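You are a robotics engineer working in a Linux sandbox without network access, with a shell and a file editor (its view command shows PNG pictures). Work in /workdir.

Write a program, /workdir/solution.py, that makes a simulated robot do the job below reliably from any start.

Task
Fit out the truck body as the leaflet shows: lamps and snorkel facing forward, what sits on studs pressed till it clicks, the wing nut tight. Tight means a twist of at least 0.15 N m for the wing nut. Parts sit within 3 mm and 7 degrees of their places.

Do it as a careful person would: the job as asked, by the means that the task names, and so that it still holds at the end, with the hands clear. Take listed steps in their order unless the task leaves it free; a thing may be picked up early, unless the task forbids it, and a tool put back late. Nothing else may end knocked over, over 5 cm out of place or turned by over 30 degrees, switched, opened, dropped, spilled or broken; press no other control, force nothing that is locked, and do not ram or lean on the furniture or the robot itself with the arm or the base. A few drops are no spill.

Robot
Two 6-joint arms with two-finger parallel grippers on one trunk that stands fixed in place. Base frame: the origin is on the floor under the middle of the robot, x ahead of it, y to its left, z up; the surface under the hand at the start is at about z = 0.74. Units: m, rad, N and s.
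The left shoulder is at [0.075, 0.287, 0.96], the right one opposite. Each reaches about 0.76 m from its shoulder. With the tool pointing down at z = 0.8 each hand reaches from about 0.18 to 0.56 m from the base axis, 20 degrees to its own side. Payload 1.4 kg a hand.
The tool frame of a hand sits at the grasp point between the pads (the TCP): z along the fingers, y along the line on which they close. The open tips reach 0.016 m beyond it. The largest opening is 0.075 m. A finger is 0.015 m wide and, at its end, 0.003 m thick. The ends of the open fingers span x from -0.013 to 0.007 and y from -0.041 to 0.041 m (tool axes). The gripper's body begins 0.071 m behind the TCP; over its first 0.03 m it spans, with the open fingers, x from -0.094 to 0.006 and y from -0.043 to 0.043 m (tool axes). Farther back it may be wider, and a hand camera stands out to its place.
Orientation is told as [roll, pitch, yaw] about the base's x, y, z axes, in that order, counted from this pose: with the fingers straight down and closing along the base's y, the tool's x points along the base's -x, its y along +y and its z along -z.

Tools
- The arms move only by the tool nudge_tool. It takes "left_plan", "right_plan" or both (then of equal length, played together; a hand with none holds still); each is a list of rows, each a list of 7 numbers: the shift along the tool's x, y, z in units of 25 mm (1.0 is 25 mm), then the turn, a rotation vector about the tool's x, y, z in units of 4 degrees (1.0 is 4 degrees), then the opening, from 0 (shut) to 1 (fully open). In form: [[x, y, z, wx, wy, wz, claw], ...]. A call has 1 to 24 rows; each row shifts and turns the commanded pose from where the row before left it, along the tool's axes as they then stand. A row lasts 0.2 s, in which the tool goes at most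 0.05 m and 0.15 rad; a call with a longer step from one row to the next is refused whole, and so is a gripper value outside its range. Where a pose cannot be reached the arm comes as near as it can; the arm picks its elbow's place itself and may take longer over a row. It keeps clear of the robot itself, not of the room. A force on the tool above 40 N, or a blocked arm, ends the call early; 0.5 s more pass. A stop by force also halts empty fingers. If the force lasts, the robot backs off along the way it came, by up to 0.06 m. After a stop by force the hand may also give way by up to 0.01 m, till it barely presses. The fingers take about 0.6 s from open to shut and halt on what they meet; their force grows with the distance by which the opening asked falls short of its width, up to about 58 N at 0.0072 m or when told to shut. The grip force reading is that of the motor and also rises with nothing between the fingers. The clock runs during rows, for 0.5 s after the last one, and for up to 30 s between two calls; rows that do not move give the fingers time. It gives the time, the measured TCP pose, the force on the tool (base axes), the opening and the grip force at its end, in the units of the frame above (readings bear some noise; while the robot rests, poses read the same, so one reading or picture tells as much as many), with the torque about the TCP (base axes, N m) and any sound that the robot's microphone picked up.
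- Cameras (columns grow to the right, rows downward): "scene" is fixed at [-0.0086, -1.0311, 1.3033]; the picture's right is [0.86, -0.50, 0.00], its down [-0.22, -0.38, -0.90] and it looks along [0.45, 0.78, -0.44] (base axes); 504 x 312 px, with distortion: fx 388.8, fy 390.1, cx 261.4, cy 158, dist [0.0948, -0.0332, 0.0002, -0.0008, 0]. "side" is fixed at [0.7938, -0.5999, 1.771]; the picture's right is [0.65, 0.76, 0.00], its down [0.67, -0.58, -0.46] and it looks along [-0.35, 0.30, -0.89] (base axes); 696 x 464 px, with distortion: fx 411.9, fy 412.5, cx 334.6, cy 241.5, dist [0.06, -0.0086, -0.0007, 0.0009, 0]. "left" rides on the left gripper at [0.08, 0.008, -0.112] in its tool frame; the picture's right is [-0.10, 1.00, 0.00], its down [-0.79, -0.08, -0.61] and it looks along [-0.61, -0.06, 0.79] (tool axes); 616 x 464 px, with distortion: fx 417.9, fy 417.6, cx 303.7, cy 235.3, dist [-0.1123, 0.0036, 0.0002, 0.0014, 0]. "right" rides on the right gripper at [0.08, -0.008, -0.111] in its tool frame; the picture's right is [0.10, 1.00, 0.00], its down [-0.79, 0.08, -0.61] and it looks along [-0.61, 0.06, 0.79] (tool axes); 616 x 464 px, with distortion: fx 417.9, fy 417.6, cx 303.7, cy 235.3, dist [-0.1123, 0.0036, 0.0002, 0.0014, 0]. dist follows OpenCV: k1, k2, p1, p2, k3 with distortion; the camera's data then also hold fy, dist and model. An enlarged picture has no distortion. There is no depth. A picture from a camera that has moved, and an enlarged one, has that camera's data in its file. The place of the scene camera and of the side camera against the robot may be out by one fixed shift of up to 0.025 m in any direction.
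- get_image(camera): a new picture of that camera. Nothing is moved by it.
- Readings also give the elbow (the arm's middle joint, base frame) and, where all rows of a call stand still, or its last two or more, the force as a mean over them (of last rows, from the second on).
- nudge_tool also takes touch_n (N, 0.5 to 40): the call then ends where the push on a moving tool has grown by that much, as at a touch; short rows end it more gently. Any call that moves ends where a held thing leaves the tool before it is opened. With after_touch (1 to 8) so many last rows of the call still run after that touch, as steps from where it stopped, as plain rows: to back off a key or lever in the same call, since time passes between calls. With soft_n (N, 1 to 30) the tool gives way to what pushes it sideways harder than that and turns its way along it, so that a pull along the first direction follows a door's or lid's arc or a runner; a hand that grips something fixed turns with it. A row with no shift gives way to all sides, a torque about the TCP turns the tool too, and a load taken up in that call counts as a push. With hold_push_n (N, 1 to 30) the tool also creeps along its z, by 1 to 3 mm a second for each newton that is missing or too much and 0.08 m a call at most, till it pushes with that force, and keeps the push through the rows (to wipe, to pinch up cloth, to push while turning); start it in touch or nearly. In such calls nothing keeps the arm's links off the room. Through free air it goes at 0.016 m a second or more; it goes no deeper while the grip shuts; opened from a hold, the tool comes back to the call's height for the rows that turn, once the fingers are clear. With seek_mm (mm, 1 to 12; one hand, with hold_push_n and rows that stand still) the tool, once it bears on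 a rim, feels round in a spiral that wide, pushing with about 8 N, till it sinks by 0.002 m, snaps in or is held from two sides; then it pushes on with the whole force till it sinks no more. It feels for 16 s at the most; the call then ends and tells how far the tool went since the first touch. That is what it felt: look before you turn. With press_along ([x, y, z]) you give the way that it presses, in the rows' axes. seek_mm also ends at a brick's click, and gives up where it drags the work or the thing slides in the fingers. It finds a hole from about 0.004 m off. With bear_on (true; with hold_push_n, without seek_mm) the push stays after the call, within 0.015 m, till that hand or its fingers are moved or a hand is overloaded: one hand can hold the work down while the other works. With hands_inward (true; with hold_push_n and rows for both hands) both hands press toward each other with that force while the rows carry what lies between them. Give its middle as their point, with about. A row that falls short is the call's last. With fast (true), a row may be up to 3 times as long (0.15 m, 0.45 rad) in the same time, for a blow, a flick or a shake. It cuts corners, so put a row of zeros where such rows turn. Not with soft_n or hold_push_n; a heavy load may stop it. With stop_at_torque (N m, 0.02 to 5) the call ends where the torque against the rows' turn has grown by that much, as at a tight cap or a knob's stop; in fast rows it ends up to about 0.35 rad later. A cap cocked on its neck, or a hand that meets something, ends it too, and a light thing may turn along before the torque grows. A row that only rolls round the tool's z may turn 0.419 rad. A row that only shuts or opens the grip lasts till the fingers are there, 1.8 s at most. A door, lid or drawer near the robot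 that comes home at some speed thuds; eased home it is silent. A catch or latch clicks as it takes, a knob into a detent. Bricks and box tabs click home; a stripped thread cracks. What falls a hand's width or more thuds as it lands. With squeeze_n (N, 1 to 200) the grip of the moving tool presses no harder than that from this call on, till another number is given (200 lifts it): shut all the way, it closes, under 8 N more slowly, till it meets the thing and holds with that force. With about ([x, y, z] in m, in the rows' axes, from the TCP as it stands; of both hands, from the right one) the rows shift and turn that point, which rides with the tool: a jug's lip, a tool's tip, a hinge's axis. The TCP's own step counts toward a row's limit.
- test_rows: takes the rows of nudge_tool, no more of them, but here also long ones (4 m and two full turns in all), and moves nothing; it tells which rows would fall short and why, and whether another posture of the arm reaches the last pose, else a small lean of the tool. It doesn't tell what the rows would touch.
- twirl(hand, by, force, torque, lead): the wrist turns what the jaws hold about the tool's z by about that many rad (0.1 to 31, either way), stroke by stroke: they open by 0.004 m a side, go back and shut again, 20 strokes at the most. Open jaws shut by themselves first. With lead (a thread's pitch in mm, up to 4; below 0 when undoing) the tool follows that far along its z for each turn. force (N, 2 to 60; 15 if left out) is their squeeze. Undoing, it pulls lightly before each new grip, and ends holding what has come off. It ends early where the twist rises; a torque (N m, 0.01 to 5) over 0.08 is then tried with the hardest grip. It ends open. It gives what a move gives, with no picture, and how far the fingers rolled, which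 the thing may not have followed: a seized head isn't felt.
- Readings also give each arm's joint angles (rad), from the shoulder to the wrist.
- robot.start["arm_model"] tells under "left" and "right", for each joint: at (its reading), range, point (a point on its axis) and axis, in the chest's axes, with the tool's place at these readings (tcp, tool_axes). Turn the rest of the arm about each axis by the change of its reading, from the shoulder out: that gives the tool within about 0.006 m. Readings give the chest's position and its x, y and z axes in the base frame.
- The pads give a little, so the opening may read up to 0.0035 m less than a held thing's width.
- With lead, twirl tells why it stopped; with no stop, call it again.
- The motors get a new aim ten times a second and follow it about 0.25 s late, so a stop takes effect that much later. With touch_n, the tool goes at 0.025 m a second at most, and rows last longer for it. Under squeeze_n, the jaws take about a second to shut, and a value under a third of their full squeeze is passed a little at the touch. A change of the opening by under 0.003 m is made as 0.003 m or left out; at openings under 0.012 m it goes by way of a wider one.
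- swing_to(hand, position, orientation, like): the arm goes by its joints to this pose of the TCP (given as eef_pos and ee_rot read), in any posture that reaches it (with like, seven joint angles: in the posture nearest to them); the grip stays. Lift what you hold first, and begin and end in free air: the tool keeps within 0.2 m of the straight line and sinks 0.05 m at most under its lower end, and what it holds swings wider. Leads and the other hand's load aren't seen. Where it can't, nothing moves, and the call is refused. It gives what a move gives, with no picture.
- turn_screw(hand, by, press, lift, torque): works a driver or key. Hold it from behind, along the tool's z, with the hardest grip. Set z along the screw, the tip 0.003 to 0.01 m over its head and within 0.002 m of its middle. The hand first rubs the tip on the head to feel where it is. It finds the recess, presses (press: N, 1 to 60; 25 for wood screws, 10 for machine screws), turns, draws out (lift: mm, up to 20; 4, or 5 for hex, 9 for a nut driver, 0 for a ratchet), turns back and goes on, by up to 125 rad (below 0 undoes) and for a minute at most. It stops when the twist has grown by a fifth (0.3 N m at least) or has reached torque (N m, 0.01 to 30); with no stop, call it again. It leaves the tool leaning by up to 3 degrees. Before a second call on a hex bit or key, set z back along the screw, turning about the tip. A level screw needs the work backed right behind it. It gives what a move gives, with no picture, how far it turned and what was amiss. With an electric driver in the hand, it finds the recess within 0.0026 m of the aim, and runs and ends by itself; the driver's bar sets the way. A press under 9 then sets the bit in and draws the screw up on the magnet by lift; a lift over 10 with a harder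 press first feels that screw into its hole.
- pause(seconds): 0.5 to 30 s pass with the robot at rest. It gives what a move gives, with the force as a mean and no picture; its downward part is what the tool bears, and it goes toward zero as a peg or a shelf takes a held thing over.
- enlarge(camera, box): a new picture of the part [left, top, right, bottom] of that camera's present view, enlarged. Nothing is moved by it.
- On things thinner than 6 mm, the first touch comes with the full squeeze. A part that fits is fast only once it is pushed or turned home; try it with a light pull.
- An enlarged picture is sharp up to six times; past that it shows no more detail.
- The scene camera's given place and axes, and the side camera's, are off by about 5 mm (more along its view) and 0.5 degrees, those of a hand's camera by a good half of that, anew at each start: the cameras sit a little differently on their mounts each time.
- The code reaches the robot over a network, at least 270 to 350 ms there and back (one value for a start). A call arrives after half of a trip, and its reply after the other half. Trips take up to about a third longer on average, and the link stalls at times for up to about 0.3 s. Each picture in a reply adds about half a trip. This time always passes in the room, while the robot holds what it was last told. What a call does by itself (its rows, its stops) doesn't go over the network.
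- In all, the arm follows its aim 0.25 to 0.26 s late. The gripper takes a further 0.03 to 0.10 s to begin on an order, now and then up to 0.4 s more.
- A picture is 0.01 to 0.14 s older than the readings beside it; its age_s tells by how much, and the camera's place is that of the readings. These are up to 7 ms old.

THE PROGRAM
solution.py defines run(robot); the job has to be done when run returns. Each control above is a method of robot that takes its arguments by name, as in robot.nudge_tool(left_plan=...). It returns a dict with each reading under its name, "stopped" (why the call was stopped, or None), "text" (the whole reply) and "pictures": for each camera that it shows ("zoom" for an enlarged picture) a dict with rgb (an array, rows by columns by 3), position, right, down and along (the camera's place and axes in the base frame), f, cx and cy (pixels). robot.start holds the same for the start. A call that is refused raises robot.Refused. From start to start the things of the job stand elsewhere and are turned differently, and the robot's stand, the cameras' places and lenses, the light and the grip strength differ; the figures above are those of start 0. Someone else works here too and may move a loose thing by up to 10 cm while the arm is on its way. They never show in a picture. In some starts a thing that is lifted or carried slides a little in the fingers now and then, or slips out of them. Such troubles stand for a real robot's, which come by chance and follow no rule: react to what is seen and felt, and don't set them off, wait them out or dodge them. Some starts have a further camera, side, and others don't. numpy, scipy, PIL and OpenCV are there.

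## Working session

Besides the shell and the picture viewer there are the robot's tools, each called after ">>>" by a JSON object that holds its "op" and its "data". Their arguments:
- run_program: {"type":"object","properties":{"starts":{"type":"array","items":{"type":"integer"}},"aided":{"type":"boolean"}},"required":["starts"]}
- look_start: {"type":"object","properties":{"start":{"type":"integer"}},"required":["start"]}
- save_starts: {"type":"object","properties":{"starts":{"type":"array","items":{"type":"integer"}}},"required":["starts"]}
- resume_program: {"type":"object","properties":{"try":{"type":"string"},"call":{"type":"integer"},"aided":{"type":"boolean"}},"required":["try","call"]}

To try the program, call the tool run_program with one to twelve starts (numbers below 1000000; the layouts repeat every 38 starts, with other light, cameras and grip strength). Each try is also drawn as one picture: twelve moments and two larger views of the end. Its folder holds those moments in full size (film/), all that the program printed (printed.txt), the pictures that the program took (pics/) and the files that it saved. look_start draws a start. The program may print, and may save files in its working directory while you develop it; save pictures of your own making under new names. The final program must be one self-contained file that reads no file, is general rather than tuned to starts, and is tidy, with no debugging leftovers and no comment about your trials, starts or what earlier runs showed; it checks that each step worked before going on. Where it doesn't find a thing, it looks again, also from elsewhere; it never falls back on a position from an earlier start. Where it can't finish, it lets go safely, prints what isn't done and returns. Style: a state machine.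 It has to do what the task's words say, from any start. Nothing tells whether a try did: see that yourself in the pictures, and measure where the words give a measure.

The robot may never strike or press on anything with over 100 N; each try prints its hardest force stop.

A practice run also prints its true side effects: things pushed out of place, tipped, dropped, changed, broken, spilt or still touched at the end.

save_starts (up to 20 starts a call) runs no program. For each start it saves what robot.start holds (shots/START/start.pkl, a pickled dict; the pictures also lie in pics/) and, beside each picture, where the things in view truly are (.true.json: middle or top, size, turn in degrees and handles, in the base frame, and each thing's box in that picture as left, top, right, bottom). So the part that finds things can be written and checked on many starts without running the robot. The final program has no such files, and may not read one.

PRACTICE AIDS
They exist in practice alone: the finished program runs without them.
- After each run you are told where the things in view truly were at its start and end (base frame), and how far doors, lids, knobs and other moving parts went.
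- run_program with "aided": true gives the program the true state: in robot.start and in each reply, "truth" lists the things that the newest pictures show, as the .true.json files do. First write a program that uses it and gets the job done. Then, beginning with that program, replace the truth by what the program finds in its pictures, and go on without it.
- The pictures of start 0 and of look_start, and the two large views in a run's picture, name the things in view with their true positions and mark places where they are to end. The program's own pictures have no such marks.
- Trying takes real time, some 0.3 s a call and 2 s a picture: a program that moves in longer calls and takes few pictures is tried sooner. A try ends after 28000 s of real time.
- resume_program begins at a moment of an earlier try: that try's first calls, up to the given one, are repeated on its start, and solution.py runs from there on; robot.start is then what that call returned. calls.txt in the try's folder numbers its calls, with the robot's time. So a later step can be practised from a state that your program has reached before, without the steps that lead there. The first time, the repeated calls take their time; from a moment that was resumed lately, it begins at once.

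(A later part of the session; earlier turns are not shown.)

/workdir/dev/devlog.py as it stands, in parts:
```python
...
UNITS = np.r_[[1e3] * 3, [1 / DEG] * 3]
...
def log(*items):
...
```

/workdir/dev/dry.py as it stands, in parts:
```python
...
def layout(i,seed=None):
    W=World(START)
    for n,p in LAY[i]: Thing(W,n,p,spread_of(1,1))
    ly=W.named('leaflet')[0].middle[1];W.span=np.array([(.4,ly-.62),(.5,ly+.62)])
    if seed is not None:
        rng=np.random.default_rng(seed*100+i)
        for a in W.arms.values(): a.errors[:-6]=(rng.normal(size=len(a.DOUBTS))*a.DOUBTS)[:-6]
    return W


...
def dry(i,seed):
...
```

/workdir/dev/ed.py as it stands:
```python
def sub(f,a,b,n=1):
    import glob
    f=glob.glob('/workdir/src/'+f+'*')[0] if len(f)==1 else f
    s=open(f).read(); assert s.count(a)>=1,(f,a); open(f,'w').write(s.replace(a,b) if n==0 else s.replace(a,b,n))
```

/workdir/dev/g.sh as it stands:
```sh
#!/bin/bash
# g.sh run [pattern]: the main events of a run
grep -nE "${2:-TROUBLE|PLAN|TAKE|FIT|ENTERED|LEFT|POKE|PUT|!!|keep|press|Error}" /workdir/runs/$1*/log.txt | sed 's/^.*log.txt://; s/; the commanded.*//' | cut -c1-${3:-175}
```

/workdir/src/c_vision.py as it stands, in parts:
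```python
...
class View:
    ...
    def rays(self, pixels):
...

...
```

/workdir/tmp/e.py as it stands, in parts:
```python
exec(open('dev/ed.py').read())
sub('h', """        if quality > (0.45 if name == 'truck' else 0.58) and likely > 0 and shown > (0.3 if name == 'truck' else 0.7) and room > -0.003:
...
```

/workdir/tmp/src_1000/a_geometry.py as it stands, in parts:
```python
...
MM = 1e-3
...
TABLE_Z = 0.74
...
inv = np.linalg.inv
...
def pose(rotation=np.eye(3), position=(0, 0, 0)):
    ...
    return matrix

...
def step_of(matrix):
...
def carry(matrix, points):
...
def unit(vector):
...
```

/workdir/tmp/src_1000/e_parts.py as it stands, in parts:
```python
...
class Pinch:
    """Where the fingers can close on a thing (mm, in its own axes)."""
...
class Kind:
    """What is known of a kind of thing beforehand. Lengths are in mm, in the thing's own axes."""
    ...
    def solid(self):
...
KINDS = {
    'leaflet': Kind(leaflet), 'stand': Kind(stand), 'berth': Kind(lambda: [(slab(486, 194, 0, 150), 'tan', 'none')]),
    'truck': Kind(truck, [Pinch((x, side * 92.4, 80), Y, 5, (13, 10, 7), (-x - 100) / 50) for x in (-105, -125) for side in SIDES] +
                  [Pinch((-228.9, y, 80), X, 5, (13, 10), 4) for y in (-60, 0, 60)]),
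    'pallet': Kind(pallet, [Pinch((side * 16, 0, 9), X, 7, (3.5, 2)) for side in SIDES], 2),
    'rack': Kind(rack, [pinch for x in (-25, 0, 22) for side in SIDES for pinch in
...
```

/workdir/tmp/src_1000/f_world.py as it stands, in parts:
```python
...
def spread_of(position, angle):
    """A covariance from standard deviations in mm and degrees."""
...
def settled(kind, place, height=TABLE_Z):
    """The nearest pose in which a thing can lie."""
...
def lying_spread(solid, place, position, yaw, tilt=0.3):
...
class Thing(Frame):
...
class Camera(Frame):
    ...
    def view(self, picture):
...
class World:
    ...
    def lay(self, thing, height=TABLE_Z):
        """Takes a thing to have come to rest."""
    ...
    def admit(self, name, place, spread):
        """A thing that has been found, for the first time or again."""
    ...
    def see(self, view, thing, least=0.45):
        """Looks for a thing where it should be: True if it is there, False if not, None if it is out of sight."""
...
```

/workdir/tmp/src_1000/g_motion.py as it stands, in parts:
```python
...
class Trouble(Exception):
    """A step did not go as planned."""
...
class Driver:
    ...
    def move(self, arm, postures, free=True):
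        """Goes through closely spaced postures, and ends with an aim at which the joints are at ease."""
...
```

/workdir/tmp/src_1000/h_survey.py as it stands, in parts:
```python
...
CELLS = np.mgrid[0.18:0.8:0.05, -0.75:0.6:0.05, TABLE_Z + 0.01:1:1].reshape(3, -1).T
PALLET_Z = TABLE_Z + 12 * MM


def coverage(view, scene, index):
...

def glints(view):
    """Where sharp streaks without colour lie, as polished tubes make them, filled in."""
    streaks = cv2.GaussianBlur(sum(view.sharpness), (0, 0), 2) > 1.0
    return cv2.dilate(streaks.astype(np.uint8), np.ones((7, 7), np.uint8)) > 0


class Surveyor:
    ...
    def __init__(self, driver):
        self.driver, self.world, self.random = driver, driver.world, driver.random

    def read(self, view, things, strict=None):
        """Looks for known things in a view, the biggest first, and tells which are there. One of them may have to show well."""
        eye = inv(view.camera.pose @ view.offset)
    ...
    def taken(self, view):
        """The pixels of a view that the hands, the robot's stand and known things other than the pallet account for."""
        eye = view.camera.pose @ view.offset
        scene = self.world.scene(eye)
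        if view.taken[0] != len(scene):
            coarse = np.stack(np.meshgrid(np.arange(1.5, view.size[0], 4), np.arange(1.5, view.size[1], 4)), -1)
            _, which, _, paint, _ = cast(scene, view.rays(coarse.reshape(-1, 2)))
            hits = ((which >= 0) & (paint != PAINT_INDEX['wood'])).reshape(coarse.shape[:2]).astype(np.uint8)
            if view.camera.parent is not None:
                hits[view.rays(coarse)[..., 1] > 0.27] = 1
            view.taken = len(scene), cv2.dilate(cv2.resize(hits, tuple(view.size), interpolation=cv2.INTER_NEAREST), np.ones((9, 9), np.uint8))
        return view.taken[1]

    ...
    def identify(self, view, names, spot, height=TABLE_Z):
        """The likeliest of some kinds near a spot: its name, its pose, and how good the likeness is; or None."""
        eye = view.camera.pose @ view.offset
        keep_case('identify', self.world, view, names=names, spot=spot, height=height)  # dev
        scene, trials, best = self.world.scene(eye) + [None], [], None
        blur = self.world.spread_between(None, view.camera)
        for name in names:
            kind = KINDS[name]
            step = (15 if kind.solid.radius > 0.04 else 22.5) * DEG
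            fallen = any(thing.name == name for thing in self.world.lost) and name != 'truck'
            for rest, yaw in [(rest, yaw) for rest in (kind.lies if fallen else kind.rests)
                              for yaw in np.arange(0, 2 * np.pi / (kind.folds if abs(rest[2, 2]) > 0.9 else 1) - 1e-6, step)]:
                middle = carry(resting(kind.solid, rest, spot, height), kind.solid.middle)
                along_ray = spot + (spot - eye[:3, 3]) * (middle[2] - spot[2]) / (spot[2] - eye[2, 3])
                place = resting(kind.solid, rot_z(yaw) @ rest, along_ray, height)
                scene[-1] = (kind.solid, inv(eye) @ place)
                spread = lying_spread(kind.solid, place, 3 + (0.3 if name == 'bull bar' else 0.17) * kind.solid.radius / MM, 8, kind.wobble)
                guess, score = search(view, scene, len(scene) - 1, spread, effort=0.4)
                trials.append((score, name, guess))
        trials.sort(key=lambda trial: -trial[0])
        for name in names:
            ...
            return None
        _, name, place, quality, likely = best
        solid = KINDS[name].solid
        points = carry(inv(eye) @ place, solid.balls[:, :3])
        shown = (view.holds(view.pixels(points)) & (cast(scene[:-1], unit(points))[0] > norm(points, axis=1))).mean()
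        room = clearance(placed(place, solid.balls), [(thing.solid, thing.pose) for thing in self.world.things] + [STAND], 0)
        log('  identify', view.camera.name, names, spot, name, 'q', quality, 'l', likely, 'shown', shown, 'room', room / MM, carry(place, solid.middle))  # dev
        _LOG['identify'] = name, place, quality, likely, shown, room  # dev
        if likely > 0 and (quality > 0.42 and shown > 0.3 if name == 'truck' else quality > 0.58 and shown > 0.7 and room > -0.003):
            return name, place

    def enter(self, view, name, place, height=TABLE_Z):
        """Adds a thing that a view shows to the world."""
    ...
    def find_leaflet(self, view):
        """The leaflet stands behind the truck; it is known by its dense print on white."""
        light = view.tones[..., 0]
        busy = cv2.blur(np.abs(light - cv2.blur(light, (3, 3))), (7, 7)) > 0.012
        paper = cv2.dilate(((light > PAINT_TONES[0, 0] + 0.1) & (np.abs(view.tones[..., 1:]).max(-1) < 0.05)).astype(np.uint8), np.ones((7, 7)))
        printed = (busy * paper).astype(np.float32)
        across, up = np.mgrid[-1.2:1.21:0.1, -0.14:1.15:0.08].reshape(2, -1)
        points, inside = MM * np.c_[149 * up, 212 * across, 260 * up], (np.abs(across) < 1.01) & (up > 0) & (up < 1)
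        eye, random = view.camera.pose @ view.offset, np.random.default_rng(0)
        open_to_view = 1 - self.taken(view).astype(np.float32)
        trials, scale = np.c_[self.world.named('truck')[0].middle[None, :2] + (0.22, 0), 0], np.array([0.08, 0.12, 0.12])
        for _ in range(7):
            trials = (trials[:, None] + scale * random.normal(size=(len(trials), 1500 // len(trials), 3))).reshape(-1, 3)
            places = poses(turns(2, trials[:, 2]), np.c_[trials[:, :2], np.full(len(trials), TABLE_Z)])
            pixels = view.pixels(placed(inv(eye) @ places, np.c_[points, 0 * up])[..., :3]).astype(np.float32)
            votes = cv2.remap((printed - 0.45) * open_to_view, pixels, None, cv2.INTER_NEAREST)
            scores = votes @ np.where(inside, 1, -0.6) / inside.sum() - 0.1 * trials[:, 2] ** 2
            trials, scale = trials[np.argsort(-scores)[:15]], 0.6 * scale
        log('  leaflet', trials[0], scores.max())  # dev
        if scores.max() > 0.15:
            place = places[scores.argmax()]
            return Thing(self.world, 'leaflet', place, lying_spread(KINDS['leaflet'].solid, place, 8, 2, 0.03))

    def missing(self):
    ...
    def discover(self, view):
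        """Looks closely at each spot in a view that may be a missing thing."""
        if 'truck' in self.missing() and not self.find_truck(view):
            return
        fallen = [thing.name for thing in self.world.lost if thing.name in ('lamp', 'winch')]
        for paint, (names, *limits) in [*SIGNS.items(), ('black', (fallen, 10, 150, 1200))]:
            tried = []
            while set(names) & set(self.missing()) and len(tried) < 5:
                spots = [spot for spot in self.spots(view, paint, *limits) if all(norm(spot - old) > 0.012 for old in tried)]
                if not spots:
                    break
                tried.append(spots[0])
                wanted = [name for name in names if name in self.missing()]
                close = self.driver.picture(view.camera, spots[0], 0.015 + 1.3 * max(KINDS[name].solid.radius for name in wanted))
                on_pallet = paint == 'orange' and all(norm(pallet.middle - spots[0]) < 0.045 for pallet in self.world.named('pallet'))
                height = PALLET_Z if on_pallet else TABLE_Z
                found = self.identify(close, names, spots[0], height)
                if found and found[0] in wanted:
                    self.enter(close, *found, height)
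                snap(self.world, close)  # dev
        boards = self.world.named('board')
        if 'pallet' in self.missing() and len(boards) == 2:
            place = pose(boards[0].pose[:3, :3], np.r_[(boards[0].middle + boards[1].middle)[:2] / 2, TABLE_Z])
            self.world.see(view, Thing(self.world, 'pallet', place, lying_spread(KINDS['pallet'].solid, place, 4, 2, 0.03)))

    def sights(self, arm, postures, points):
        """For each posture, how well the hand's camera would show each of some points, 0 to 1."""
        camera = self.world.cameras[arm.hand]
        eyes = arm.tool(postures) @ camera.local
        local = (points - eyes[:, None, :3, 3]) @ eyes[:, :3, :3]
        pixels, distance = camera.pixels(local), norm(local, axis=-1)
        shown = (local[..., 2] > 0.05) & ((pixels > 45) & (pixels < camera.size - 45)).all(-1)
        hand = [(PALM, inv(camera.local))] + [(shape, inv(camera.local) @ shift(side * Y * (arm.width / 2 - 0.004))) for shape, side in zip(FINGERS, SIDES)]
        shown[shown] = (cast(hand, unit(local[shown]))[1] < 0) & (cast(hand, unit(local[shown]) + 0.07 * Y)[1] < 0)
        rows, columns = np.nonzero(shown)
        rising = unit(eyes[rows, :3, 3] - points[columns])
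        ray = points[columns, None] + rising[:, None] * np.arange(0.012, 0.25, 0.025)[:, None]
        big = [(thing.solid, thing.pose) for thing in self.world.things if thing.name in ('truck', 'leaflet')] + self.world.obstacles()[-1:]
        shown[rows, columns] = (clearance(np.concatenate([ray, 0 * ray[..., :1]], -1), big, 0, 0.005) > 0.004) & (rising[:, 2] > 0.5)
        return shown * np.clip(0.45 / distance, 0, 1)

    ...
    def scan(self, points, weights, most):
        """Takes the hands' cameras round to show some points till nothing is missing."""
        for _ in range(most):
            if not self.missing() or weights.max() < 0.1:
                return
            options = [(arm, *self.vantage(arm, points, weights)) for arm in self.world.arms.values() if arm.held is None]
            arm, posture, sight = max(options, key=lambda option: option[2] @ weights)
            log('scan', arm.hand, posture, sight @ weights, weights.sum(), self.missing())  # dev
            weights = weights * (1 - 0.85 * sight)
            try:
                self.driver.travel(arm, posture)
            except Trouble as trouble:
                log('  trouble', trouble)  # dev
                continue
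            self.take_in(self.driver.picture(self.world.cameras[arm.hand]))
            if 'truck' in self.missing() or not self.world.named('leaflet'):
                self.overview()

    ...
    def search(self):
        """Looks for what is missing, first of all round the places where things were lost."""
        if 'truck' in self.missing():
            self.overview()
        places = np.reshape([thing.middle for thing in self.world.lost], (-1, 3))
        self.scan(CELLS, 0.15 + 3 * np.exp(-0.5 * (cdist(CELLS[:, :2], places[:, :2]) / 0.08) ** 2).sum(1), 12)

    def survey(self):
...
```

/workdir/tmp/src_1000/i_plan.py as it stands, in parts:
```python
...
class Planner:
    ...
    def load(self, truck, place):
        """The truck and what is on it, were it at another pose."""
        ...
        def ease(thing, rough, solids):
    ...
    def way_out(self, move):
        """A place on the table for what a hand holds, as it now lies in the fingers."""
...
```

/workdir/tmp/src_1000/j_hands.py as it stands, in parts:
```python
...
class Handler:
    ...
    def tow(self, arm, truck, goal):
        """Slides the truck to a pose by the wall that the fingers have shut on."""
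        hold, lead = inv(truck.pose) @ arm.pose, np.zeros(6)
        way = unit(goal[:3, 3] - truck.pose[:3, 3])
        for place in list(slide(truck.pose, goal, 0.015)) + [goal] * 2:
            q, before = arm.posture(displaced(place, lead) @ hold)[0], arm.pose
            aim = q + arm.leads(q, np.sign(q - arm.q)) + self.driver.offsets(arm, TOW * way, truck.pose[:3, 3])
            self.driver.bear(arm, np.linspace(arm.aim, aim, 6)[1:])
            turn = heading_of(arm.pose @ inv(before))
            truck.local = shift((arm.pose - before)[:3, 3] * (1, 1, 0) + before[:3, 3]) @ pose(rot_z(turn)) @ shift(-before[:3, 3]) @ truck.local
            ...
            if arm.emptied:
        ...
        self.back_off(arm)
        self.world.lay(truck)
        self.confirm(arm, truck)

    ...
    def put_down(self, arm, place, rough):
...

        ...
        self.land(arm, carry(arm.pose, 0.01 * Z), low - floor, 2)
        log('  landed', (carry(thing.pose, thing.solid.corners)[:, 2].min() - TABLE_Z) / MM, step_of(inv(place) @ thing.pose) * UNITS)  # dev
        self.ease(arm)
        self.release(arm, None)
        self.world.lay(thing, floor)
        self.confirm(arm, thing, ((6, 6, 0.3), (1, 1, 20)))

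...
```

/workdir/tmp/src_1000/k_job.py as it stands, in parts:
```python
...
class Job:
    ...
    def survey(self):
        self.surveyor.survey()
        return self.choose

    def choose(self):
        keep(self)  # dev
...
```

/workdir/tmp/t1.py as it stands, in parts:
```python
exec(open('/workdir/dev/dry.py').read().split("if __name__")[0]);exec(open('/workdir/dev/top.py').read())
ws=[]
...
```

```bash
cd /workdir; cat >> tmp/e1.py <<'EOF'
sub('h', '''        kind = KINDS[name]
        place = settled(kind, place, height)
        thing = self.world.admit(name, place, lying_spread(kind.solid, place, 2, 2, kind.wobble) if name != 'truck' else lying_spread(kind.solid, place, 30, 3, 0.03))
        self.world.see(view, thing, 0.3)
        return thing
''', '''        thing = self.world.admit(name, place)
        self.world.lay(thing, view.camera, height, 10 if name in ('truck', 'leaflet') else 3)
        if name != 'leaflet':
            self.world.see(view, thing, 0.3)
        return thing
''')
sub('h', '''            place = places[scores.argmax()]
            return Thing(self.world, 'leaflet', place, lying_spread(KINDS['leaflet'].solid, place, 8, 2, 0.03))
''', '''            self.enter(view, 'leaflet', places[scores.argmax()])
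''')
sub('h', '''            place = pose(boards[0].pose[:3, :3], np.r_[(boards[0].middle + boards[1].middle)[:2] / 2, TABLE_Z])
            self.world.see(view, Thing(self.world, 'pallet', place, lying_spread(KINDS['pallet'].solid, place, 4, 2, 0.03)))
''', '''            self.enter(view, 'pallet', pose(boards[0].pose[:3, :3], np.r_[(boards[0].middle + boards[1].middle)[:2] / 2, TABLE_Z]))
''')
sub('j', "self.world.lay(truck)", "self.world.lay(truck, arm)")
sub('j', "self.world.lay(thing, floor)", "self.world.lay(thing, arm, floor)")
sub('k', '''        self.surveyor.survey()
''', '''        self.surveyor.survey()
        for thing in self.world.things:
            thing.home = thing.pose
''')
sub('e', "'leaflet': Kind(leaflet),", "'leaflet': Kind(leaflet, wobble=0.03),")
sub('e', "[Pinch((-228.9, y, 80), X, 5, (13, 10), 4) for y in (-60, 0, 60)]),", "[Pinch((-228.9, y, 80), X, 5, (13, 10), 4) for y in (-60, 0, 60)], wobble=0.03),")
sub('dev/dry.py', "Thing(W,n,p,spread_of(1,1))", "Thing(W,n,p)")
EOF
python tmp/e1.py; grep -n "wobble" src/*.py | cut -c1-170; grep -n "def leaflet" -A12 src/b_shapes.py; cat tmp/t4.py
```

```text
src/e_parts.py:62:    wobble: float = 0.3       # and by how many degrees it may lean from that
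src/e_parts.py:155:    'leaflet': Kind(leaflet, wobble=0.03), 'stand': Kind(stand), 'berth': Kind(lambda: [(slab(486, 194, 0, 150), 'tan', 'none')]),
src/e_parts.py:157:                  [Pinch((-228.9, y, 80), X, 5, (13, 10), 4) for y in (-60, 0, 60)], wobble=0.03),
src/e_parts.py:168:                    [Pinch((0, 0, 63), Y, 10.4, (10, 6), 0.2)], crown=(2, 0, 70.2), push=24, rests=(rot_x(93 * DEG), rot_x(-93 * DEG), UPRIGHT), wobble
src/e_parts.py:170:                  2, ((0, 14), (0, -14)), crown=(0, 0, 26), push=24, rests=(rot_y(93 * DEG), UPRIGHT), wobble=1, topples=18),
src/e_parts.py:180:                2, entry=9, rests=(rot_y(90 * DEG), UPRIGHT), wobble=5, topples=26, rolls=[rot_y(90 * DEG) @ rot_z(side * ROLL) for side in SIDES], end
src/f_world.py:219:        self.put(thing, None, place, lying_spread(thing.solid, place, 100, 30, thing.kind.wobble))
src/h_survey.py:111:                spread = lying_spread(kind.solid, place, 3 + (0.3 if name == 'bull bar' else 0.17) * kind.solid.radius / MM, 8, kind.wobble)
src/h_survey.py:120:                spread = lying_spread(kind.solid, eye @ guess, 4, 6, kind.wobble) + change @ blur @ change.T
189:def leaflet():
190-    return [(prism([(0, 0), (2, 0), (151, 259), (149, 260)], 1, (-212, 212)), 'white', 'outline'),
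191-            (prism([(6, 0), (180, 0), (130, 215)], 1, (-190, 190)), 'white', 'none')]
192-
193-
194-def finger():
195-    """The finger on the tool's +y side, when shut."""
196-    base, knee, tip, front = -59.9, -8.1, 16.1, 5.6
197-    back_knee, back_tip = -25.0, -6.1
198-    ribs = [((front, 2.8, tip - 1), (back_tip, 2.2, tip)), ((front, 6.4, knee), (back_knee, 5.0, knee)),
199-            ((front, 15.9, -32.2), (-38.8, 8.0, -30.6)), ((front, 26.6, base), (-64.0, 17.3, base))]
200-    pieces = [(np.array([(x, y * outer, z) for x, y, z in lower + upper for outer in (0, 1)]), 'finger', 'outline')
201-              for lower, upper in zip(ribs, ribs[1:])]
exec(open('/workdir/dev/lib.py').read())
import glob;LOG['file']=open('/dev/null','w');LOG['cases']=False
fs=sorted(glob.glob('/workdir/runs/054_start3/c*_identify.z'))[:40:4]
t0=time.process_time()
for f in fs:
    W,v,info=load_case(f);S=Surveyor(types.SimpleNamespace(world=W,random=None));r=S.identify(v,**info);print(r and (r[0],r[1][:2,3].round(4).tolist()),end=' ')
print(time.process_time()-t0)
```

```bash
cd /workdir; cat > tmp/e1.py <<'EOF'
exec(open('dev/ed.py').read())
sub('f', 'def lay(self, thing, witness, height=TABLE_Z, blur=2.5):', 'def lay(self, thing, camera, height=TABLE_Z, blur=2.5):')
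sub('f', 'within some mm of the line on which a hand or a camera now has it', 'within some mm of the line on which a camera now has it')
sub('f', 'witness', 'camera', 0)
sub('j', "self.world.lay(truck, arm)", "self.world.lay(truck, self.world.cameras[arm.hand])")
sub('j', "self.world.lay(thing, arm, floor)", "self.world.lay(thing, self.world.cameras[arm.hand], floor)")
EOF
python tmp/e1.py; cat runs/054_start*/log.txt | grep -E "^ *[0-9.]+ +identify|  identify" | awk '{for(i=1;i<=NF;i++){if($i=="q"){n=$(i-1);q=$(i+1)};if($i=="l")l=$(i+1);if($i=="shown")s=$(i+1);if($i=="room")r=$(i+1)};print n,q,l,s,r}' | awk '$2>0.5 && $3>0 && ($4<0.72 || $5<8)' | sort | awk '{printf "%s q%.2f l%.2f s%.2f r%.0f | ", $1,$2,$3,$4,$5}'; echo; cat dev/devlog.py | head -80
```

```text
bar q0.52 l0.16 s0.86 r-1 | bar q0.53 l0.46 s0.79 r-0 | bar q0.53 l0.52 s0.47 r0 | bar q0.53 l0.83 s0.86 r-5 | bar q0.54 l0.31 s0.39 r-1 | bar q0.54 l0.57 s0.63 r35 | bar q0.58 l0.17 s0.88 r-1 | bar q0.58 l0.29 s0.35 r1 | bar q0.59 l0.48 s0.95 r2 | bar q0.66 l0.37 s1.00 r3 | bar q0.68 l0.32 s0.62 r40 | bar q0.79 l0.44 s0.55 r40 | board q0.80 l2.20 s1.00 r1 | can q0.72 l1.30 s0.38 r40 | can q0.81 l1.94 s0.62 r20 | can q0.81 l2.03 s0.56 r40 | can q0.82 l1.95 s0.54 r20 | case q0.77 l1.89 s0.46 r40 | lamp q0.54 l1.97 s1.00 r1 | lamp q0.57 l0.70 s0.10 r2 | lamp q0.59 l1.63 s0.16 r0 | lamp q0.63 l1.26 s0.44 r40 | lamp q0.64 l1.89 s0.94 r-1 | lamp q0.81 l1.88 s0.92 r-1 | nut q0.54 l1.21 s0.68 r-3 | nut q0.57 l0.55 s0.68 r40 | nut q0.57 l1.79 s0.68 r-2 | nut q0.58 l1.45 s0.40 r-3 | nut q0.59 l1.66 s0.44 r-4 | nut q0.60 l1.48 s0.68 r-1 | nut q0.60 l1.71 s0.44 r-3 | nut q0.61 l1.46 s0.46 r40 | nut q0.63 l1.24 s0.48 r-1 | nut q0.63 l1.31 s0.48 r-3 | nut q0.63 l1.80 s0.48 r-3 | nut q0.66 l1.33 s0.54 r-2 | nut q0.67 l1.40 s0.38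 r-7 | nut q0.67 l1.58 s0.50 r-3 | nut q0.71 l1.63 s0.42 r-7 | nut q0.72 l1.29 s0.38 r-7 | nut q0.72 l1.35 s0.38 r-7 | nut q0.73 l1.38 s0.40 r-7 | nut q0.74 l1.42 s0.40 r-6 | nut q0.75 l1.72 s0.38 r-6 | nut q0.76 l1.68 s0.34 r-3 | nut q0.77 l1.76 s0.28 r-7 | nut q0.78 l1.60 s0.40 r-7 | nut q0.79 l1.68 s0.42 r-7 | nut q0.79 l1.69 s0.40 r-7 | nut q0.79 l1.70 s0.40 r-6 | nut q0.80 l2.02 s0.28 r-7 | nut q0.82 l2.11 s0.26 r-7 | nut q0.84 l1.60 s0.20 r-7 | rack q0.51 l1.28 s0.53 r40 | rack q0.52 l1.17 s0.54 r40 | rack q0.52 l1.67 s0.15 r40 | rack q0.52 l2.08 s0.46 r33 | rack q0.53 l1.03 s0.21 r-27 | rack q0.54 l1.35 s0.28 r40 | rack q0.54 l1.62 s0.12 r40 | rack q0.54 l1.83 s0.12 r-17 | rack q0.55 l1.11 s0.23 r-27 | rack q0.57 l0.94 s0.44 r40 | rack q0.58 l0.79 s0.15 r40 | rack q0.59 l0.81 s0.15 r40 | rack q0.61 l1.52 s0.12 r-28 | rack q0.61 l1.98 s0.37 r-27 | rack q0.62 l1.00 s0.19 r-19 | rack q0.62 l1.66 s0.32 r40 | rack q0.62 l2.10 s0.51 r40 | rack q0.63 l1.21 s0.15 r-27 | rack q0.63 l2.01 s0.42 r40 | rack q0.63 l2.05 s0.49 r40 | rack q0.66 l1.89 s0.57 r33 | rack q0.69 l1.94 s0.25 r40 | rack q0.73 l2.08 s0.46 r40 | rack q0.76 l1.99 s0.66 r16 | rack q0.79 l1.29 s0.17 r40 | rack q0.79 l1.53 s0.56 r40 | rack q0.80 l2.11 s0.30 r40 | rack q0.81 l1.08 s0.39 r40 | rack q0.81 l2.09 s0.38 r31 | rack q0.82 l2.07 s0.49 r40 | rack q0.85 l1.97 s0.09 r-28 | snorkel q0.81 l2.01 s0.55 r35 | snorkel q0.84 l1.64 s0.96 r4 | snorkel q0.87 l1.99 s0.55 r37 | tyre q0.61 l1.96 s0.11 r-28 | tyre q0.68 l0.73 s0.59 r-6 | tyre q0.72 l1.67 s0.74 r-6 | tyre q0.73 l1.46 s0.74 r-7 | tyre q0.73 l1.68 s0.76 r-6 | tyre q0.74 l1.43 s0.68 r-5 | tyre q0.74 l1.45 s0.69 r-4 | tyre q0.75 l1.25 s0.66 r40 | tyre q0.75 l1.46 s0.68 r-6 | tyre q0.76 l1.46 s0.51 r40 | tyre q0.77 l1.40 s0.89 r-1 | tyre q0.79 l1.58 s0.46 r-6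 | tyre q0.79 l2.01 s0.35 r40 | tyre q0.81 l1.72 s0.34 r40 | 


# ---- development aids
import pickle, time
UNITS = np.r_[[1e3] * 3, [1 / DEG] * 3]
_LOG = {'file': None, 'trace': [], 't': 0.0, 'calls': 0}


def log(*items):
    def fmt(v):
        if isinstance(v, (float, np.floating)): return f'{v:.2f}'
        if isinstance(v, np.ndarray): return '[' + ' '.join(f'{x:.2f}' if abs(x) < 100 and x != round(x) else f'{x:.0f}' for x in v.ravel()) + ']'
        return str(v)
    if _LOG['file'] is None: _LOG['file'] = open('log.txt', 'w', buffering=1)
    print(f"{_LOG['t']:6.1f}", *map(fmt, items), file=_LOG['file'])


def trace(driver, control, arguments):
    r = driver.reply; _LOG['t'] = r['time_s']
    _LOG['trace'].append({'control': control, 't': r['time_s'], 'hand': arguments.get('hand') or ('left' if 'left_plan' in arguments else 'right'),
                          **{h: (a.q.copy(), a.aim.copy(), a.learnt.copy(), a.force.copy(), a.width) for h, a in driver.world.arms.items()}})
    known = ('time_s', 'left', 'right', 'chest', 'stops so far', 'head pan')
    extra = [l for l in r['text'].split('\n') if not l.startswith(known)]
    if extra or r['stopped']: log('  !!', control, r['stopped'], extra)


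def snap(world, view, things=None, name=None):
    if not _LOG.get('snap', True): return
    scene = world.scene(view.camera.pose @ view.offset)
    im = (255 * (view.rgb.clip(0, 255) / 255) ** .7).astype(np.uint8)
    for k, t in enumerate(world.things):
        if things is None or t in things:
            for u in Outline(view, scene, k, 300).pixels: im[int(round(u[1])), int(round(u[0]))] = (255, 0, 255) if t.parent in world.arms.values() else (0, 255, 0)
    if name is None:
        _LOG['calls'] += 1; name = f"v{_LOG['calls']:03d}_{int(_LOG['t'])}_{view.camera.name}.jpg"; log('   ->', name)
    if name: cv2.imwrite(name, im[..., ::-1], [1, 85])
    if name and globals().get('DUMP', True):
        arm = view.camera.parent
        pickle.dump(dict(pic={**view.picture, 'rgb': cv2.imencode('.jpg', np.ascontiguousarray(view.picture['rgb']), [1, 97])[1]}, C=view.camera.pose, rel=view.offset, gain=view.gain,
                         mount=view.camera.local, hand=arm and arm.hand, w=arm and arm.width, grid=world.grid and world.grid.pose, truth=_LOG.get('truth'), t=_LOG['t'], q=arm and arm.q,
                         arms={h: (a.pose, a.width) for h, a in world.arms.items()},
                         things=[(t.slots.start, t.name, t.pose, 'held' if isinstance(t.parent, Arm) else t.parent and t.parent.slots.start) for t in world.things]), open(name[:-3] + 'pk', 'wb'))
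    return im


import io, zlib, base64, os


class _P(pickle.Pickler):
    def persistent_id(self, o):
        if isinstance(o, type) and globals().get(o.__name__) is o: return ('class', o.__name__)
        if isinstance(o, Kind): return ('kind', next(n for n, k in KINDS.items() if k is o))
        if isinstance(o, Counted): return ('robot', 0)
        if isinstance(o, Pinch):
            for n, k in KINDS.items():
                for i, pinch in enumerate(k.pinches):
                    if pinch is o: return ('pinch', n, i)
        if isinstance(o, Solid): return ('solid', next(n for n, k in KINDS.items() if k.__dict__.get('solid') is o))


class _U(pickle.Unpickler):
    def persistent_load(self, p):
        if p[0] == 'robot': return _LOG.get('robot')
        if p[0] == 'pinch': return KINDS[p[1]].pinches[p[2]]
        return globals()[p[1]] if p[0] == 'class' else KINDS[p[1]] if p[0] == 'kind' else KINDS[p[1]].solid


def _rebuild(cls):


def freeze(o):
    f = io.BytesIO(); _P(f, 4).dump(o); return zlib.compress(f.getvalue(), 1)


def thaw(b):
    return _U(io.BytesIO(zlib.decompress(b))).load()


def keep_case(tag, world, view=None, **info):
```

```bash
cd /workdir; grep -nE "identify.*(tyre q 0.77|bar q 0.66|bar q 0.59|tyre q 0.72|nut q 0.84|nut q 0.57|lamp q 0.64|lamp q 0.54)" runs/054_start*/log.txt | cut -c1-220; sed -n 80,140p dev/devlog.py; cat dev/lib.py
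```

```text
runs/054_start15/log.txt:2543:2875.6   identify left ('bull bar',) [0.48 0.55 0.76] bull bar q 0.66 l 0.37 shown 1.00 room 3.12 [0.50 0.54 0.75]
runs/054_start15/log.txt:3122:3492.1   identify left ('nut',) [0.83 -0.31 0.75] nut q 0.57 l 0.55 shown 0.68 room 40.00 [0.84 -0.31 0.75]
runs/054_start15/log.txt:4041:4560.4   identify right ('nut',) [0.37 -0.01 0.75] nut q 0.57 l 1.79 shown 0.68 room -1.76 [0.36 -0.01 0.75]
runs/054_start15/log.txt:4092:4595.4   identify left ('nut',) [0.23 0.37 0.75] nut q 0.84 l 1.60 shown 0.20 room -6.76 [0.25 0.36 0.75]
runs/054_start22/log.txt:103:   0.0   identify right ('rack', 'tyre', 'snorkel') [0.57 0.22 0.75] tyre q 0.77 l 1.40 shown 0.89 room -0.80 [0.59 0.21 0.76]
runs/054_start22/log.txt:244: 332.8   identify left ('rack', 'tyre', 'snorkel') [0.51 0.23 0.75] tyre q 0.72 l 1.67 shown 0.74 room -6.36 [0.54 0.22 0.76]
runs/054_start3/log.txt:993:1202.7   identify right ('bull bar',) [0.26 -0.54 0.76] bull bar q 0.59 l 0.48 shown 0.95 room 2.10 [0.29 -0.58 0.75]
runs/054_start4/log.txt:1799:2113.9   identify right ['lamp'] [0.28 -0.20 0.75] lamp q 0.54 l 1.97 shown 1.00 room 0.57 [0.28 -0.20 0.75]
runs/054_start4/log.txt:2358:2879.7   identify right ['lamp'] [0.28 -0.70 0.75] lamp q 0.54 l 2.11 shown 1.00 room 18.87 [0.28 -0.69 0.75]
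runs/054_start4/log.txt:2682:3334.5   identify left ['lamp'] [0.28 -0.12 0.75] lamp q 0.64 l 1.89 shown 0.94 room -0.67 [0.28 -0.11 0.75]
def keep_case(tag, world, view=None, **info):
    if not _LOG.get('cases', True): return
    _LOG['case'] = _LOG.get('case', 0) + 1
    v = view and (view.camera.name, {**view.picture, 'rgb': cv2.imencode('.jpg', np.ascontiguousarray(view.picture['rgb']), [1, 97])[1]})
    open(f"c{_LOG['case']:03d}_{tag}.z", 'wb').write(freeze((world, v, info)))
    log('   case', _LOG['case'])


def load_case(path):
    world, v, info = thaw(open(path, 'rb').read())
    view = v and world.cameras[v[0]].view({**v[1], 'rgb': cv2.imdecode(v[1]['rgb'], 1)})
    return world, view, info


class Counted:
    """The robot, with its calls counted."""
    def __init__(self, robot): self.robot, self.start, self.Refused, self.count = robot, robot.start, robot.Refused, 0
    def __getattr__(self, name):
        def call(**arguments):
            self.count += 1; r = getattr(self.robot, name)(**arguments); _LOG['t'] = r.get('time_s', _LOG['t']); _LOG['truth'] = r.get('truth', _LOG.get('truth')); return r
        return call


TRUE = {'truck': 'truck body', 'rack': 'roof rack', 'lamp': 'spot lamp', 'board': 'recovery board', 'case': 'cargo case', 'cooler': 'cool box',
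        'extinguisher': 'model extinguisher', 'tyre': 'spare tyre', 'nut': 'wing nut'}


def truly(thing):
    """The true middle less the believed one (mm), and what else the truth tells."""
    t = _LOG.get('truth') or []
    t = [e for e in (t['things'] if isinstance(t, dict) else t) if e['name'] == TRUE.get(thing.name, thing.name) and 'centre' in e]
    if not t: return 'TRUE -'
    e = min(t, key=lambda e: norm(thing.middle - e['centre']))
    return f"TRUE {((e['centre'] - thing.middle) / MM).round(1).tolist()} c {e['centre']} yaw {e['yaw']} tilt {e['tilt']} z {e['foot_top_z']}"


def checkpoint(driver, tag, extra=None):
    n = getattr(driver.robot, 'count', 0)
    open(f'k{n:04d}_{tag.replace(" ", "")}.z', 'wb').write(freeze((driver.world, n, extra))); log('== checkpoint', n, tag)


def begin(robot):
    robot = Counted(robot); extra = None
    if 'RESUME' in globals():
        world, robot.count, extra = thaw(base64.b64decode(RESUME))
    else: world = World(robot.start)
    for a in world.arms.values(): a.__dict__.setdefault('learnt', np.zeros((2, 6)))
    driver = Driver(robot, world); surveyor = Surveyor(driver)
    return world, driver, surveyor, extra


def guarded(function, world):
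    import traceback
    t0 = time.process_time()
    try: function()
    except Exception: print(traceback.format_exc()[-700:]); log(traceback.format_exc())
    print('t', _LOG['t'], 'cpu', round(time.process_time() - t0), 'pics', _LOG['calls'])
    pickle.dump([(t.name, t.pose) for t in world.things], open('world.pkl', 'wb')); pickle.dump(_LOG['trace'], open('trace.pkl', 'wb'))


def keep(job, tag=''):
import glob,sys,pickle,types,time
sys.path.insert(0,'/workdir/dev')
def source(upto='z'):
    return ''.join(open(f).read() for f in sorted(glob.glob('/workdir/src/*.py')) if f.split('/')[-1][0]<=upto)
for _f in sorted(glob.glob('/workdir/src/*.py')): exec(compile(open(_f).read(),_f,'exec'))
exec(open('/workdir/dev/devlog.py').read())
from util import *
np.set_printoptions(precision=2,suppress=True,linewidth=200)
def overlay(view,scene,idx=None,s=1,gamma=.7):
    im=(255*(view.rgb.clip(0,255)/255)**gamma).astype(np.uint8)
    if s!=1: im=cv2.resize(im,None,fx=s,fy=s,interpolation=cv2.INTER_CUBIC)
    for k in (range(len(scene)) if idx is None else idx):
        o=Outline(view,scene,k,most=500)
        for u in (o.pixels+.5)*s-.5: im[int(round(u[1])),int(round(u[0]))]=(0,255,0) if k%2==0 else (255,0,255)
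    return im
LOG=_LOG
```

```bash
cd /workdir; python - <<'EOF'
import json,glob
for s in (22,):
    f=sorted(glob.glob(f'shots/{s}/pics/*scene*.true.json')+glob.glob(f'shots/{s}/*scene*.true.json'))
    t=json.load(open(f[0]))
    t=t['things'] if isinstance(t,dict) else t
    for e in t: print(e['name'],e.get('centre'),e.get('yaw'))
EOF
sed -n 95,112p runs/054_start22/log.txt | cut -c1-200; sed -n 140,170p dev/devlog.py
```

```text
truck body [0.531, -0.138, 0.818] -91.0
fuel can [0.398, 0.193, 0.763] 134.0
water can [0.662, 0.214, 0.763] -7.0
model extinguisher [0.461, 0.279, 0.763] 8.0
spare tyre [0.559, 0.216, 0.757] 6.0
roof rack [0.535, -0.512, 0.756] -175.0
spot lamp [0.309, -0.212, 0.747] -34.0
spot lamp [0.383, 0.096, 0.747] -172.0
spot lamp [0.268, -0.432, 0.747] -59.0
spot lamp [0.682, -0.367, 0.747] 46.0
recovery board [0.32, 0.005, 0.756] -103.0
recovery board [0.369, -0.007, 0.756] -103.0
cargo case [0.351, -0.393, 0.754] 58.0
snorkel [0.272, -0.34, 0.747] -114.0
winch [0.35, -0.271, 0.751] 139.0
bull bar [0.361, -0.53, 0.748] -175.0
   0.0    case 22
   0.0   identify right ('fuel can', 'winch', 'extinguisher') [0.36 -0.29 0.76] winch q 0.72 l 1.22 shown 1.00 room 31.50 [0.38 -0.28 0.75]
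   0.0    see right winch wide 0.73 274.53 0.88 [-2.17 0.16 0.81 -0.22 -0.86 -0.42]
   0.0    -> v024_0_right.jpg
   0.0    case 23
   0.0   identify right ('rack', 'tyre', 'snorkel') [0.56 -0.45 0.75] rack q 0.63 l 2.05 shown 0.49 room 40.00 [0.56 -0.51 0.76]
   0.0    -> v025_0_right.jpg
   0.0    case 24
   0.0   identify right ('rack', 'tyre', 'snorkel') [0.57 0.22 0.75] tyre q 0.77 l 1.40 shown 0.89 room -0.80 [0.59 0.21 0.76]
   0.0    see right tyre wide 0.77 497.32 3.26 [-1.95 -1.37 2.45 -0.45 0.46 0.45]
   0.0    -> v026_0_right.jpg
   0.0    case 25
   0.0   identify right ('rack', 'tyre', 'snorkel') [0.33 -0.36 0.75] snorkel q 0.87 l 1.99 shown 0.55 room 36.66 [0.30 -0.35 0.75]
   0.0    -> v027_0_right.jpg
   0.0    case 26
   0.0   identify right ('bull bar',) [0.58 -0.42 0.76] bull bar q 0.43 l 0.39 shown 0.63 room -2.30 [0.55 -0.40 0.75]
   0.0    -> v028_0_right.jpg
   0.0    case 27
def keep(job, tag=''):
    n = getattr(job.driver.robot, 'count', 0)
    job.driver.reply = {k: v for k, v in job.driver.reply.items() if k not in ('pictures', 'truth')}
    open(f'j{n:04d}_{len(job.fitted)}{tag}.z', 'wb').write(freeze((job, n))); log('== keep', n, len(job.fitted), tag, 'wall', round(time.time() - _LOG.setdefault('wall', time.time())), 'cpu', round(time.process_time()), 'span', job.world.span)
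    if time.time() - _LOG['wall'] > 60 * globals().get('WALL', 999): raise SystemExit
    if len(job.fitted) >= globals().get('UNTIL', 99) or sum(job.failures.values()) >= globals().get('FAILS', 99): raise SystemExit


def run(robot):
    import traceback
    robot = _LOG['robot'] = Counted(robot); t0 = time.process_time()
    if 'RESUME' in globals():
        got = thaw(base64.b64decode(RESUME))
        if len(got) == 3: job, robot.count = Job(robot, got[0]), got[1]
        else: job, robot.count = got
        fresh = Job(robot, job.world)
        for a, b in ((job, fresh), (job.driver, fresh.driver), (job.planner, fresh.planner), (job.surveyor, fresh.surveyor), (job.hands, fresh.hands), (job.world, World(robot.start))):
            for k, v in b.__dict__.items(): a.__dict__.setdefault(k, v)
        for a in job.world.arms.values(): a.__dict__.setdefault('learnt', np.zeros((2, 6))); a.__dict__.setdefault('hold', 0)
        job.hands.surveyor, job.hands.driver, job.surveyor.driver = job.surveyor, job.driver, job.driver
        if not isinstance(job.planner.shunned, list): job.planner.shunned = []
        job.failures.clear()
        state = getattr(job, globals().get('STATE', 'choose'))
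    else: job = Job(robot, World(robot.start)); state = job.survey
    _LOG['job'], _LOG['wall'] = job, time.time()
    if 'PROFILE' in globals():
        import cProfile
        profile = cProfile.Profile(time.process_time); profile.enable(); log({k: v for k, v in os.environ.items() if 'THREAD' in k}, cv2.getNumThreads(), time.time())
    try:
        if 'hook' in globals(): state = hook(job) or state
        job.run(state)
```

```bash
cd /workdir; cat > tmp/e1.py <<'EOF'
exec(open('dev/ed.py').read())
sub('h', '''        if likely > 0 and (quality > 0.42 and shown > 0.3 if name == 'truck' else quality > 0.58 and shown > 0.7 and room > -0.003):
            return name, place
''', '''        if name == 'truck':
            return (name, place) if likely > 0 and quality > 0.42 and shown > 0.3 else None
        if likely > 0 and room > -0.003 and quality > 0.58:
            if shown > (0.7 if name == 'rack' else 0.5) and quality > 0.58 + 0.05 * (room < 0.008) + 0.4 * max(0.75 - shown, 0):
                return name, place
            self.hints.append((name, carry(place, solid.middle)))
''')
sub('h', '''        """The likeliest of some kinds near a spot: its name, its pose, and how good the likeness is; or None."""''',
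 '''        """The likeliest of some kinds near a spot, with its pose; None if the likeness is too poor to be sure."""''')
sub('h', '''driver.world, driver.random

''', '''driver.world, driver.random
        self.hints = []  # kinds and places that are worth another look

''')
sub('h', '''        for _ in range(most):
            if not self.missing() or weights.max() < 0.1:
''', '''        for _ in range(most):
            hints, self.hints = [spot for name, spot in self.hints if name in self.missing()], []
            weights = weights + 4 * closeness(points, hints, 0.04).clip(None, 1)
            if not self.missing() or weights.max() < 0.1:
''')
sub('h', '''        places = np.reshape([thing.middle for thing in self.world.lost], (-1, 3))
        self.scan(CELLS, 0.15 + 3 * np.exp(-0.5 * (cdist(CELLS[:, :2], places[:, :2]) / 0.08) ** 2).sum(1), 12)
''', '''        self.scan(CELLS, 0.15 + 3 * closeness(CELLS, [thing.middle for thing in self.world.lost], 0.08), 12)
''')
sub('h', '''def glints(view):''', '''def closeness(points, spots, reach):
    return np.exp(-0.5 * (cdist(points[:, :2], np.reshape(spots, (-1, 3))[:, :2]) / reach) ** 2).sum(1)


def glints(view):''')
sub('h', '''        shown = (local[..., 2] > 0.05) & ((pixels > 45) & (pixels < camera.size - 45)).all(-1)
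''', '''        shown = (local[..., 2] > 0.05) & ((pixels > 45) & (pixels < camera.size - 45)).all(-1) & (unit(local)[..., 1] < FINGERS_BAND - 0.05)
''')
sub('h', "hits[view.rays(coarse)[..., 1] > 0.27] = 1", "hits[view.rays(coarse)[..., 1] > FINGERS_BAND] = 1")
sub('h', "PALLET_Z = TABLE_Z + 12 * MM\n", "PALLET_Z = TABLE_Z + 12 * MM\nFINGERS_BAND = 0.27  # how far down a hand camera's rays may point before the hand crowds its picture\n")
sub('j', '''        log('  landed', (carry(thing.pose, thing.solid.corners)[:, 2].min() - TABLE_Z) / MM, step_of(inv(place) @ thing.pose) * UNITS)  # dev
        self.ease(arm)
''', '''        log('  landed', (carry(thing.pose, thing.solid.corners)[:, 2].min() - TABLE_Z) / MM, step_of(inv(place) @ thing.pose) * UNITS)  # dev
        self.ease(arm)
        if careful and carry(thing.pose, thing.solid.corners)[:, 2].min() > floor + 6 * MM:
            raise Trouble(f'something is in the way of the {thing.name}')
''')
EOF
grep -n "def rays" -A8 src/c_vision.py; grep -h -A1 "^ *[0-9.]* PUT" runs/054*/log.txt | head -0; for r in runs/054*; do echo $r; awk '/ PUT /{n=$3; if($4=="can"||$4=="bar")n=n $4} /  landed [-0-9]/{printf "%s %s | ", n, $3}' $r/log.txt; echo; done
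```

```text
72:    def rays(self, pixels):
73-        flat = (pixels - self.centre) / self.focus
74-        return unit(np.concatenate([flat, np.ones_like(flat[..., :1])], -1))
75-
76-    def holds(self, pixels, border=3):
77-        return ((pixels >= border) & (pixels <= self.size - 1 - border)).all(-1)
78-
79-    def like(self, paint):
80-        if paint not in self.likes:
runs/054_start15
tyre 2.96 | extinguisher 0.65 | rack -1.68 | lamp -2.52 | lamp -0.46 | lamp -0.75 | lamp -1.19 | lamp -2.22 | snorkel -0.12 | snorkel 1.08 | snorkel -1.43 | winch -0.85 | winch -0.15 | winch -1.63 | bullbar -0.63 | bullbar -2.57 | bullbar -0.79 | bullbar -0.38 | bullbar 1.91 | watercan -0.24 | fuelcan 0.10 | cooler -1.50 | cooler -0.90 | cooler -2.12 | cooler -2.28 | cooler -1.62 | pallet -1.10 | 
runs/054_start22
case 12.87 | winch 0.13 | rack -3.66 | bullbar -1.52 | 
runs/054_start3
board 8.58 | board 2.66 | pallet -1.88 | case -1.22 | watercan 0.08 | lamp -0.45 | lamp -1.43 | lamp 3.51 | lamp -1.11 | snorkel -1.42 | snorkel -0.28 | nut -0.94 | nut -0.58 | nut -0.78 | pallet -0.94 | 
runs/054_start30
board -1.03 | board -1.61 | pallet -0.91 | snorkel -0.02 | case -1.86 | extinguisher 0.98 | nut -1.28 | lamp -0.06 | lamp -0.17 | lamp -1.56 | case -3.05 | snorkel 1.19 | winch -0.68 | winch -1.02 | winch -1.01 | bullbar -2.69 | bullbar -2.21 | cooler -1.05 | pallet -0.55 | 
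runs/054_start4
board -1.48 | board 0.22 | pallet -2.14 | case -0.78 | extinguisher -2.53 | lamp -1.65 | lamp 0.22 | rack -2.36 | lamp 0.39 | lamp -0.95 | 
runs/054_start8
case -1.29 | lamp -1.02 | rack -3.91 | lamp -0.60 | snorkel -0.18 | snorkel 1.17 | winch -0.13 | winch -1.27 | bullbar -0.88 | fuelcan -0.07 | nut -1.05 | 
```

```bash
cd /workdir; cat >> tmp/e1.py <<'EOF'
sub('j', "def put_down(self, arm, place, rough):", "def put_down(self, arm, place, rough, insist=False):")
sub('j', "if careful and carry(", "if not (rough or insist) and carry(")
sub('k', "self.planner.way_out(self.move), self.move.grasp.rough)", "self.planner.way_out(self.move), self.move.grasp.rough, True)")
EOF
python tmp/e1.py; dev/g.sh 054_start3 "TROUBLE|FIT|ENTERED" 150 | head -50
```

```text
733: 917.2 TROUBLE put_down the board is not where it was
888:1089.4 TROUBLE fetch the fingers missed the bull bar
905:1112.1 TROUBLE fetch the bull bar is not where it was
1349:1688.5 FIT rack right lean 30.31 q [0.55 -0.03 2.08 0.74 1.14 -1.00]
1377:1725.2 ENTERED rack 0
1383:1730.5 TROUBLE check the rack does not sit in its place
1418:1758.8 FIT rack right lean 0.69 q [0.76 0.27 1.71 1.12 1.56 -0.86]
1436:1770.6 ENTERED rack 0
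1491:1848.2 FIT lamp right lean 53.95 q [0.02 0.42 1.64 0.99 0.64 -1.56]
1515:1881.4 ENTERED lamp 0
1544:1922.2 FIT lamp right lean 45.92 q [-0.10 0.26 2.05 0.64 0.80 1.40]
1577:1956.9 ENTERED lamp 0
1611:2001.0 FIT lamp right lean 55.06 q [-0.16 0.32 2.09 0.81 0.64 1.23]
1648:2039.6 ENTERED lamp 0
1718:2126.8 FIT lamp right lean 53.28 q [0.03 0.00 2.14 0.91 0.65 -1.57]
1750:2165.2 ENTERED lamp 0
1787:2207.2 FIT board right lean 9.39 q [0.53 0.57 1.28 1.13 1.46 -1.08]
1850:2252.9 ENTERED board 0
1923:2319.7 FIT board right lean 11.26 q [0.73 0.21 1.81 0.89 1.59 -0.86]
1986:2369.0 ENTERED board 0
2046:2437.9 FIT case right lean 7.28 q [0.60 0.45 1.44 1.13 1.47 -1.02]
2082:2467.1 ENTERED case 0
2175:2607.2 FIT snorkel right lean 22.27 q [0.25 -0.06 2.20 0.86 1.21 -1.35]
2264:2699.1 ENTERED snorkel 2
2293:2739.9 FIT winch right lean 52.77 q [-0.60 1.02 1.53 1.19 0.88 0.68]
2316:2769.7 ENTERED winch 0
2349:2810.1 FIT bull bar right lean 50.87 q [-0.70 0.86 1.80 1.11 0.97 0.59]
2409:2862.5 ENTERED bull bar 1
2459:2921.0 FIT water can left lean 1.28 q [-0.81 0.55 1.65 0.89 1.58 0.76]
2487:2949.2 ENTERED water can 0
2516:2978.6 FIT fuel can left lean 7.22 q [-0.71 0.40 1.87 0.73 1.70 0.85]
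2533:2997.8 ENTERED fuel can 0
2566:3030.2 FIT cooler left lean 36.26 q [-0.73 0.37 2.03 0.22 2.05 0.72]
2601:3063.8 ENTERED cooler 0
2626:3096.0 FIT extinguisher left lean 0.59 q [-0.70 0.63 1.54 0.92 1.60 -0.70]
2662:3123.0 ENTERED extinguisher 0
2701:3168.3 FIT tyre left lean 31.40 q [-0.65 0.45 1.89 0.20 1.51 -0.16]
2759:3211.3 ENTERED tyre 0
2816:3307.8 TROUBLE fetch the fingers missed the nut
2828:3319.8 TROUBLE fetch the nut is not where it was
2913:3440.7 TROUBLE fetch the fingers missed the nut
2926:3453.5 TROUBLE fetch the nut is not where it was
2993:3545.8 FIT nut left lean 0.88 q [-0.54 0.73 1.29 1.06 1.58 -1.59]
3021:3580.6 ENTERED nut 0
324: 418.8 TROUBLE fetch the snorkel is not where it was
457: 622.5 TROUBLE fetch the right arm does not get where it should
706: 973.1 FIT rack right lean 14.55 q [0.64 0.30 1.79 1.21 1.77 -0.83]
731: 999.4 ENTERED rack 0
790:1069.7 FIT lamp right lean 46.10 q [-0.31 0.60 1.58 1.17 0.80 1.24]
810:1101.9 ENTERED lamp 0
```

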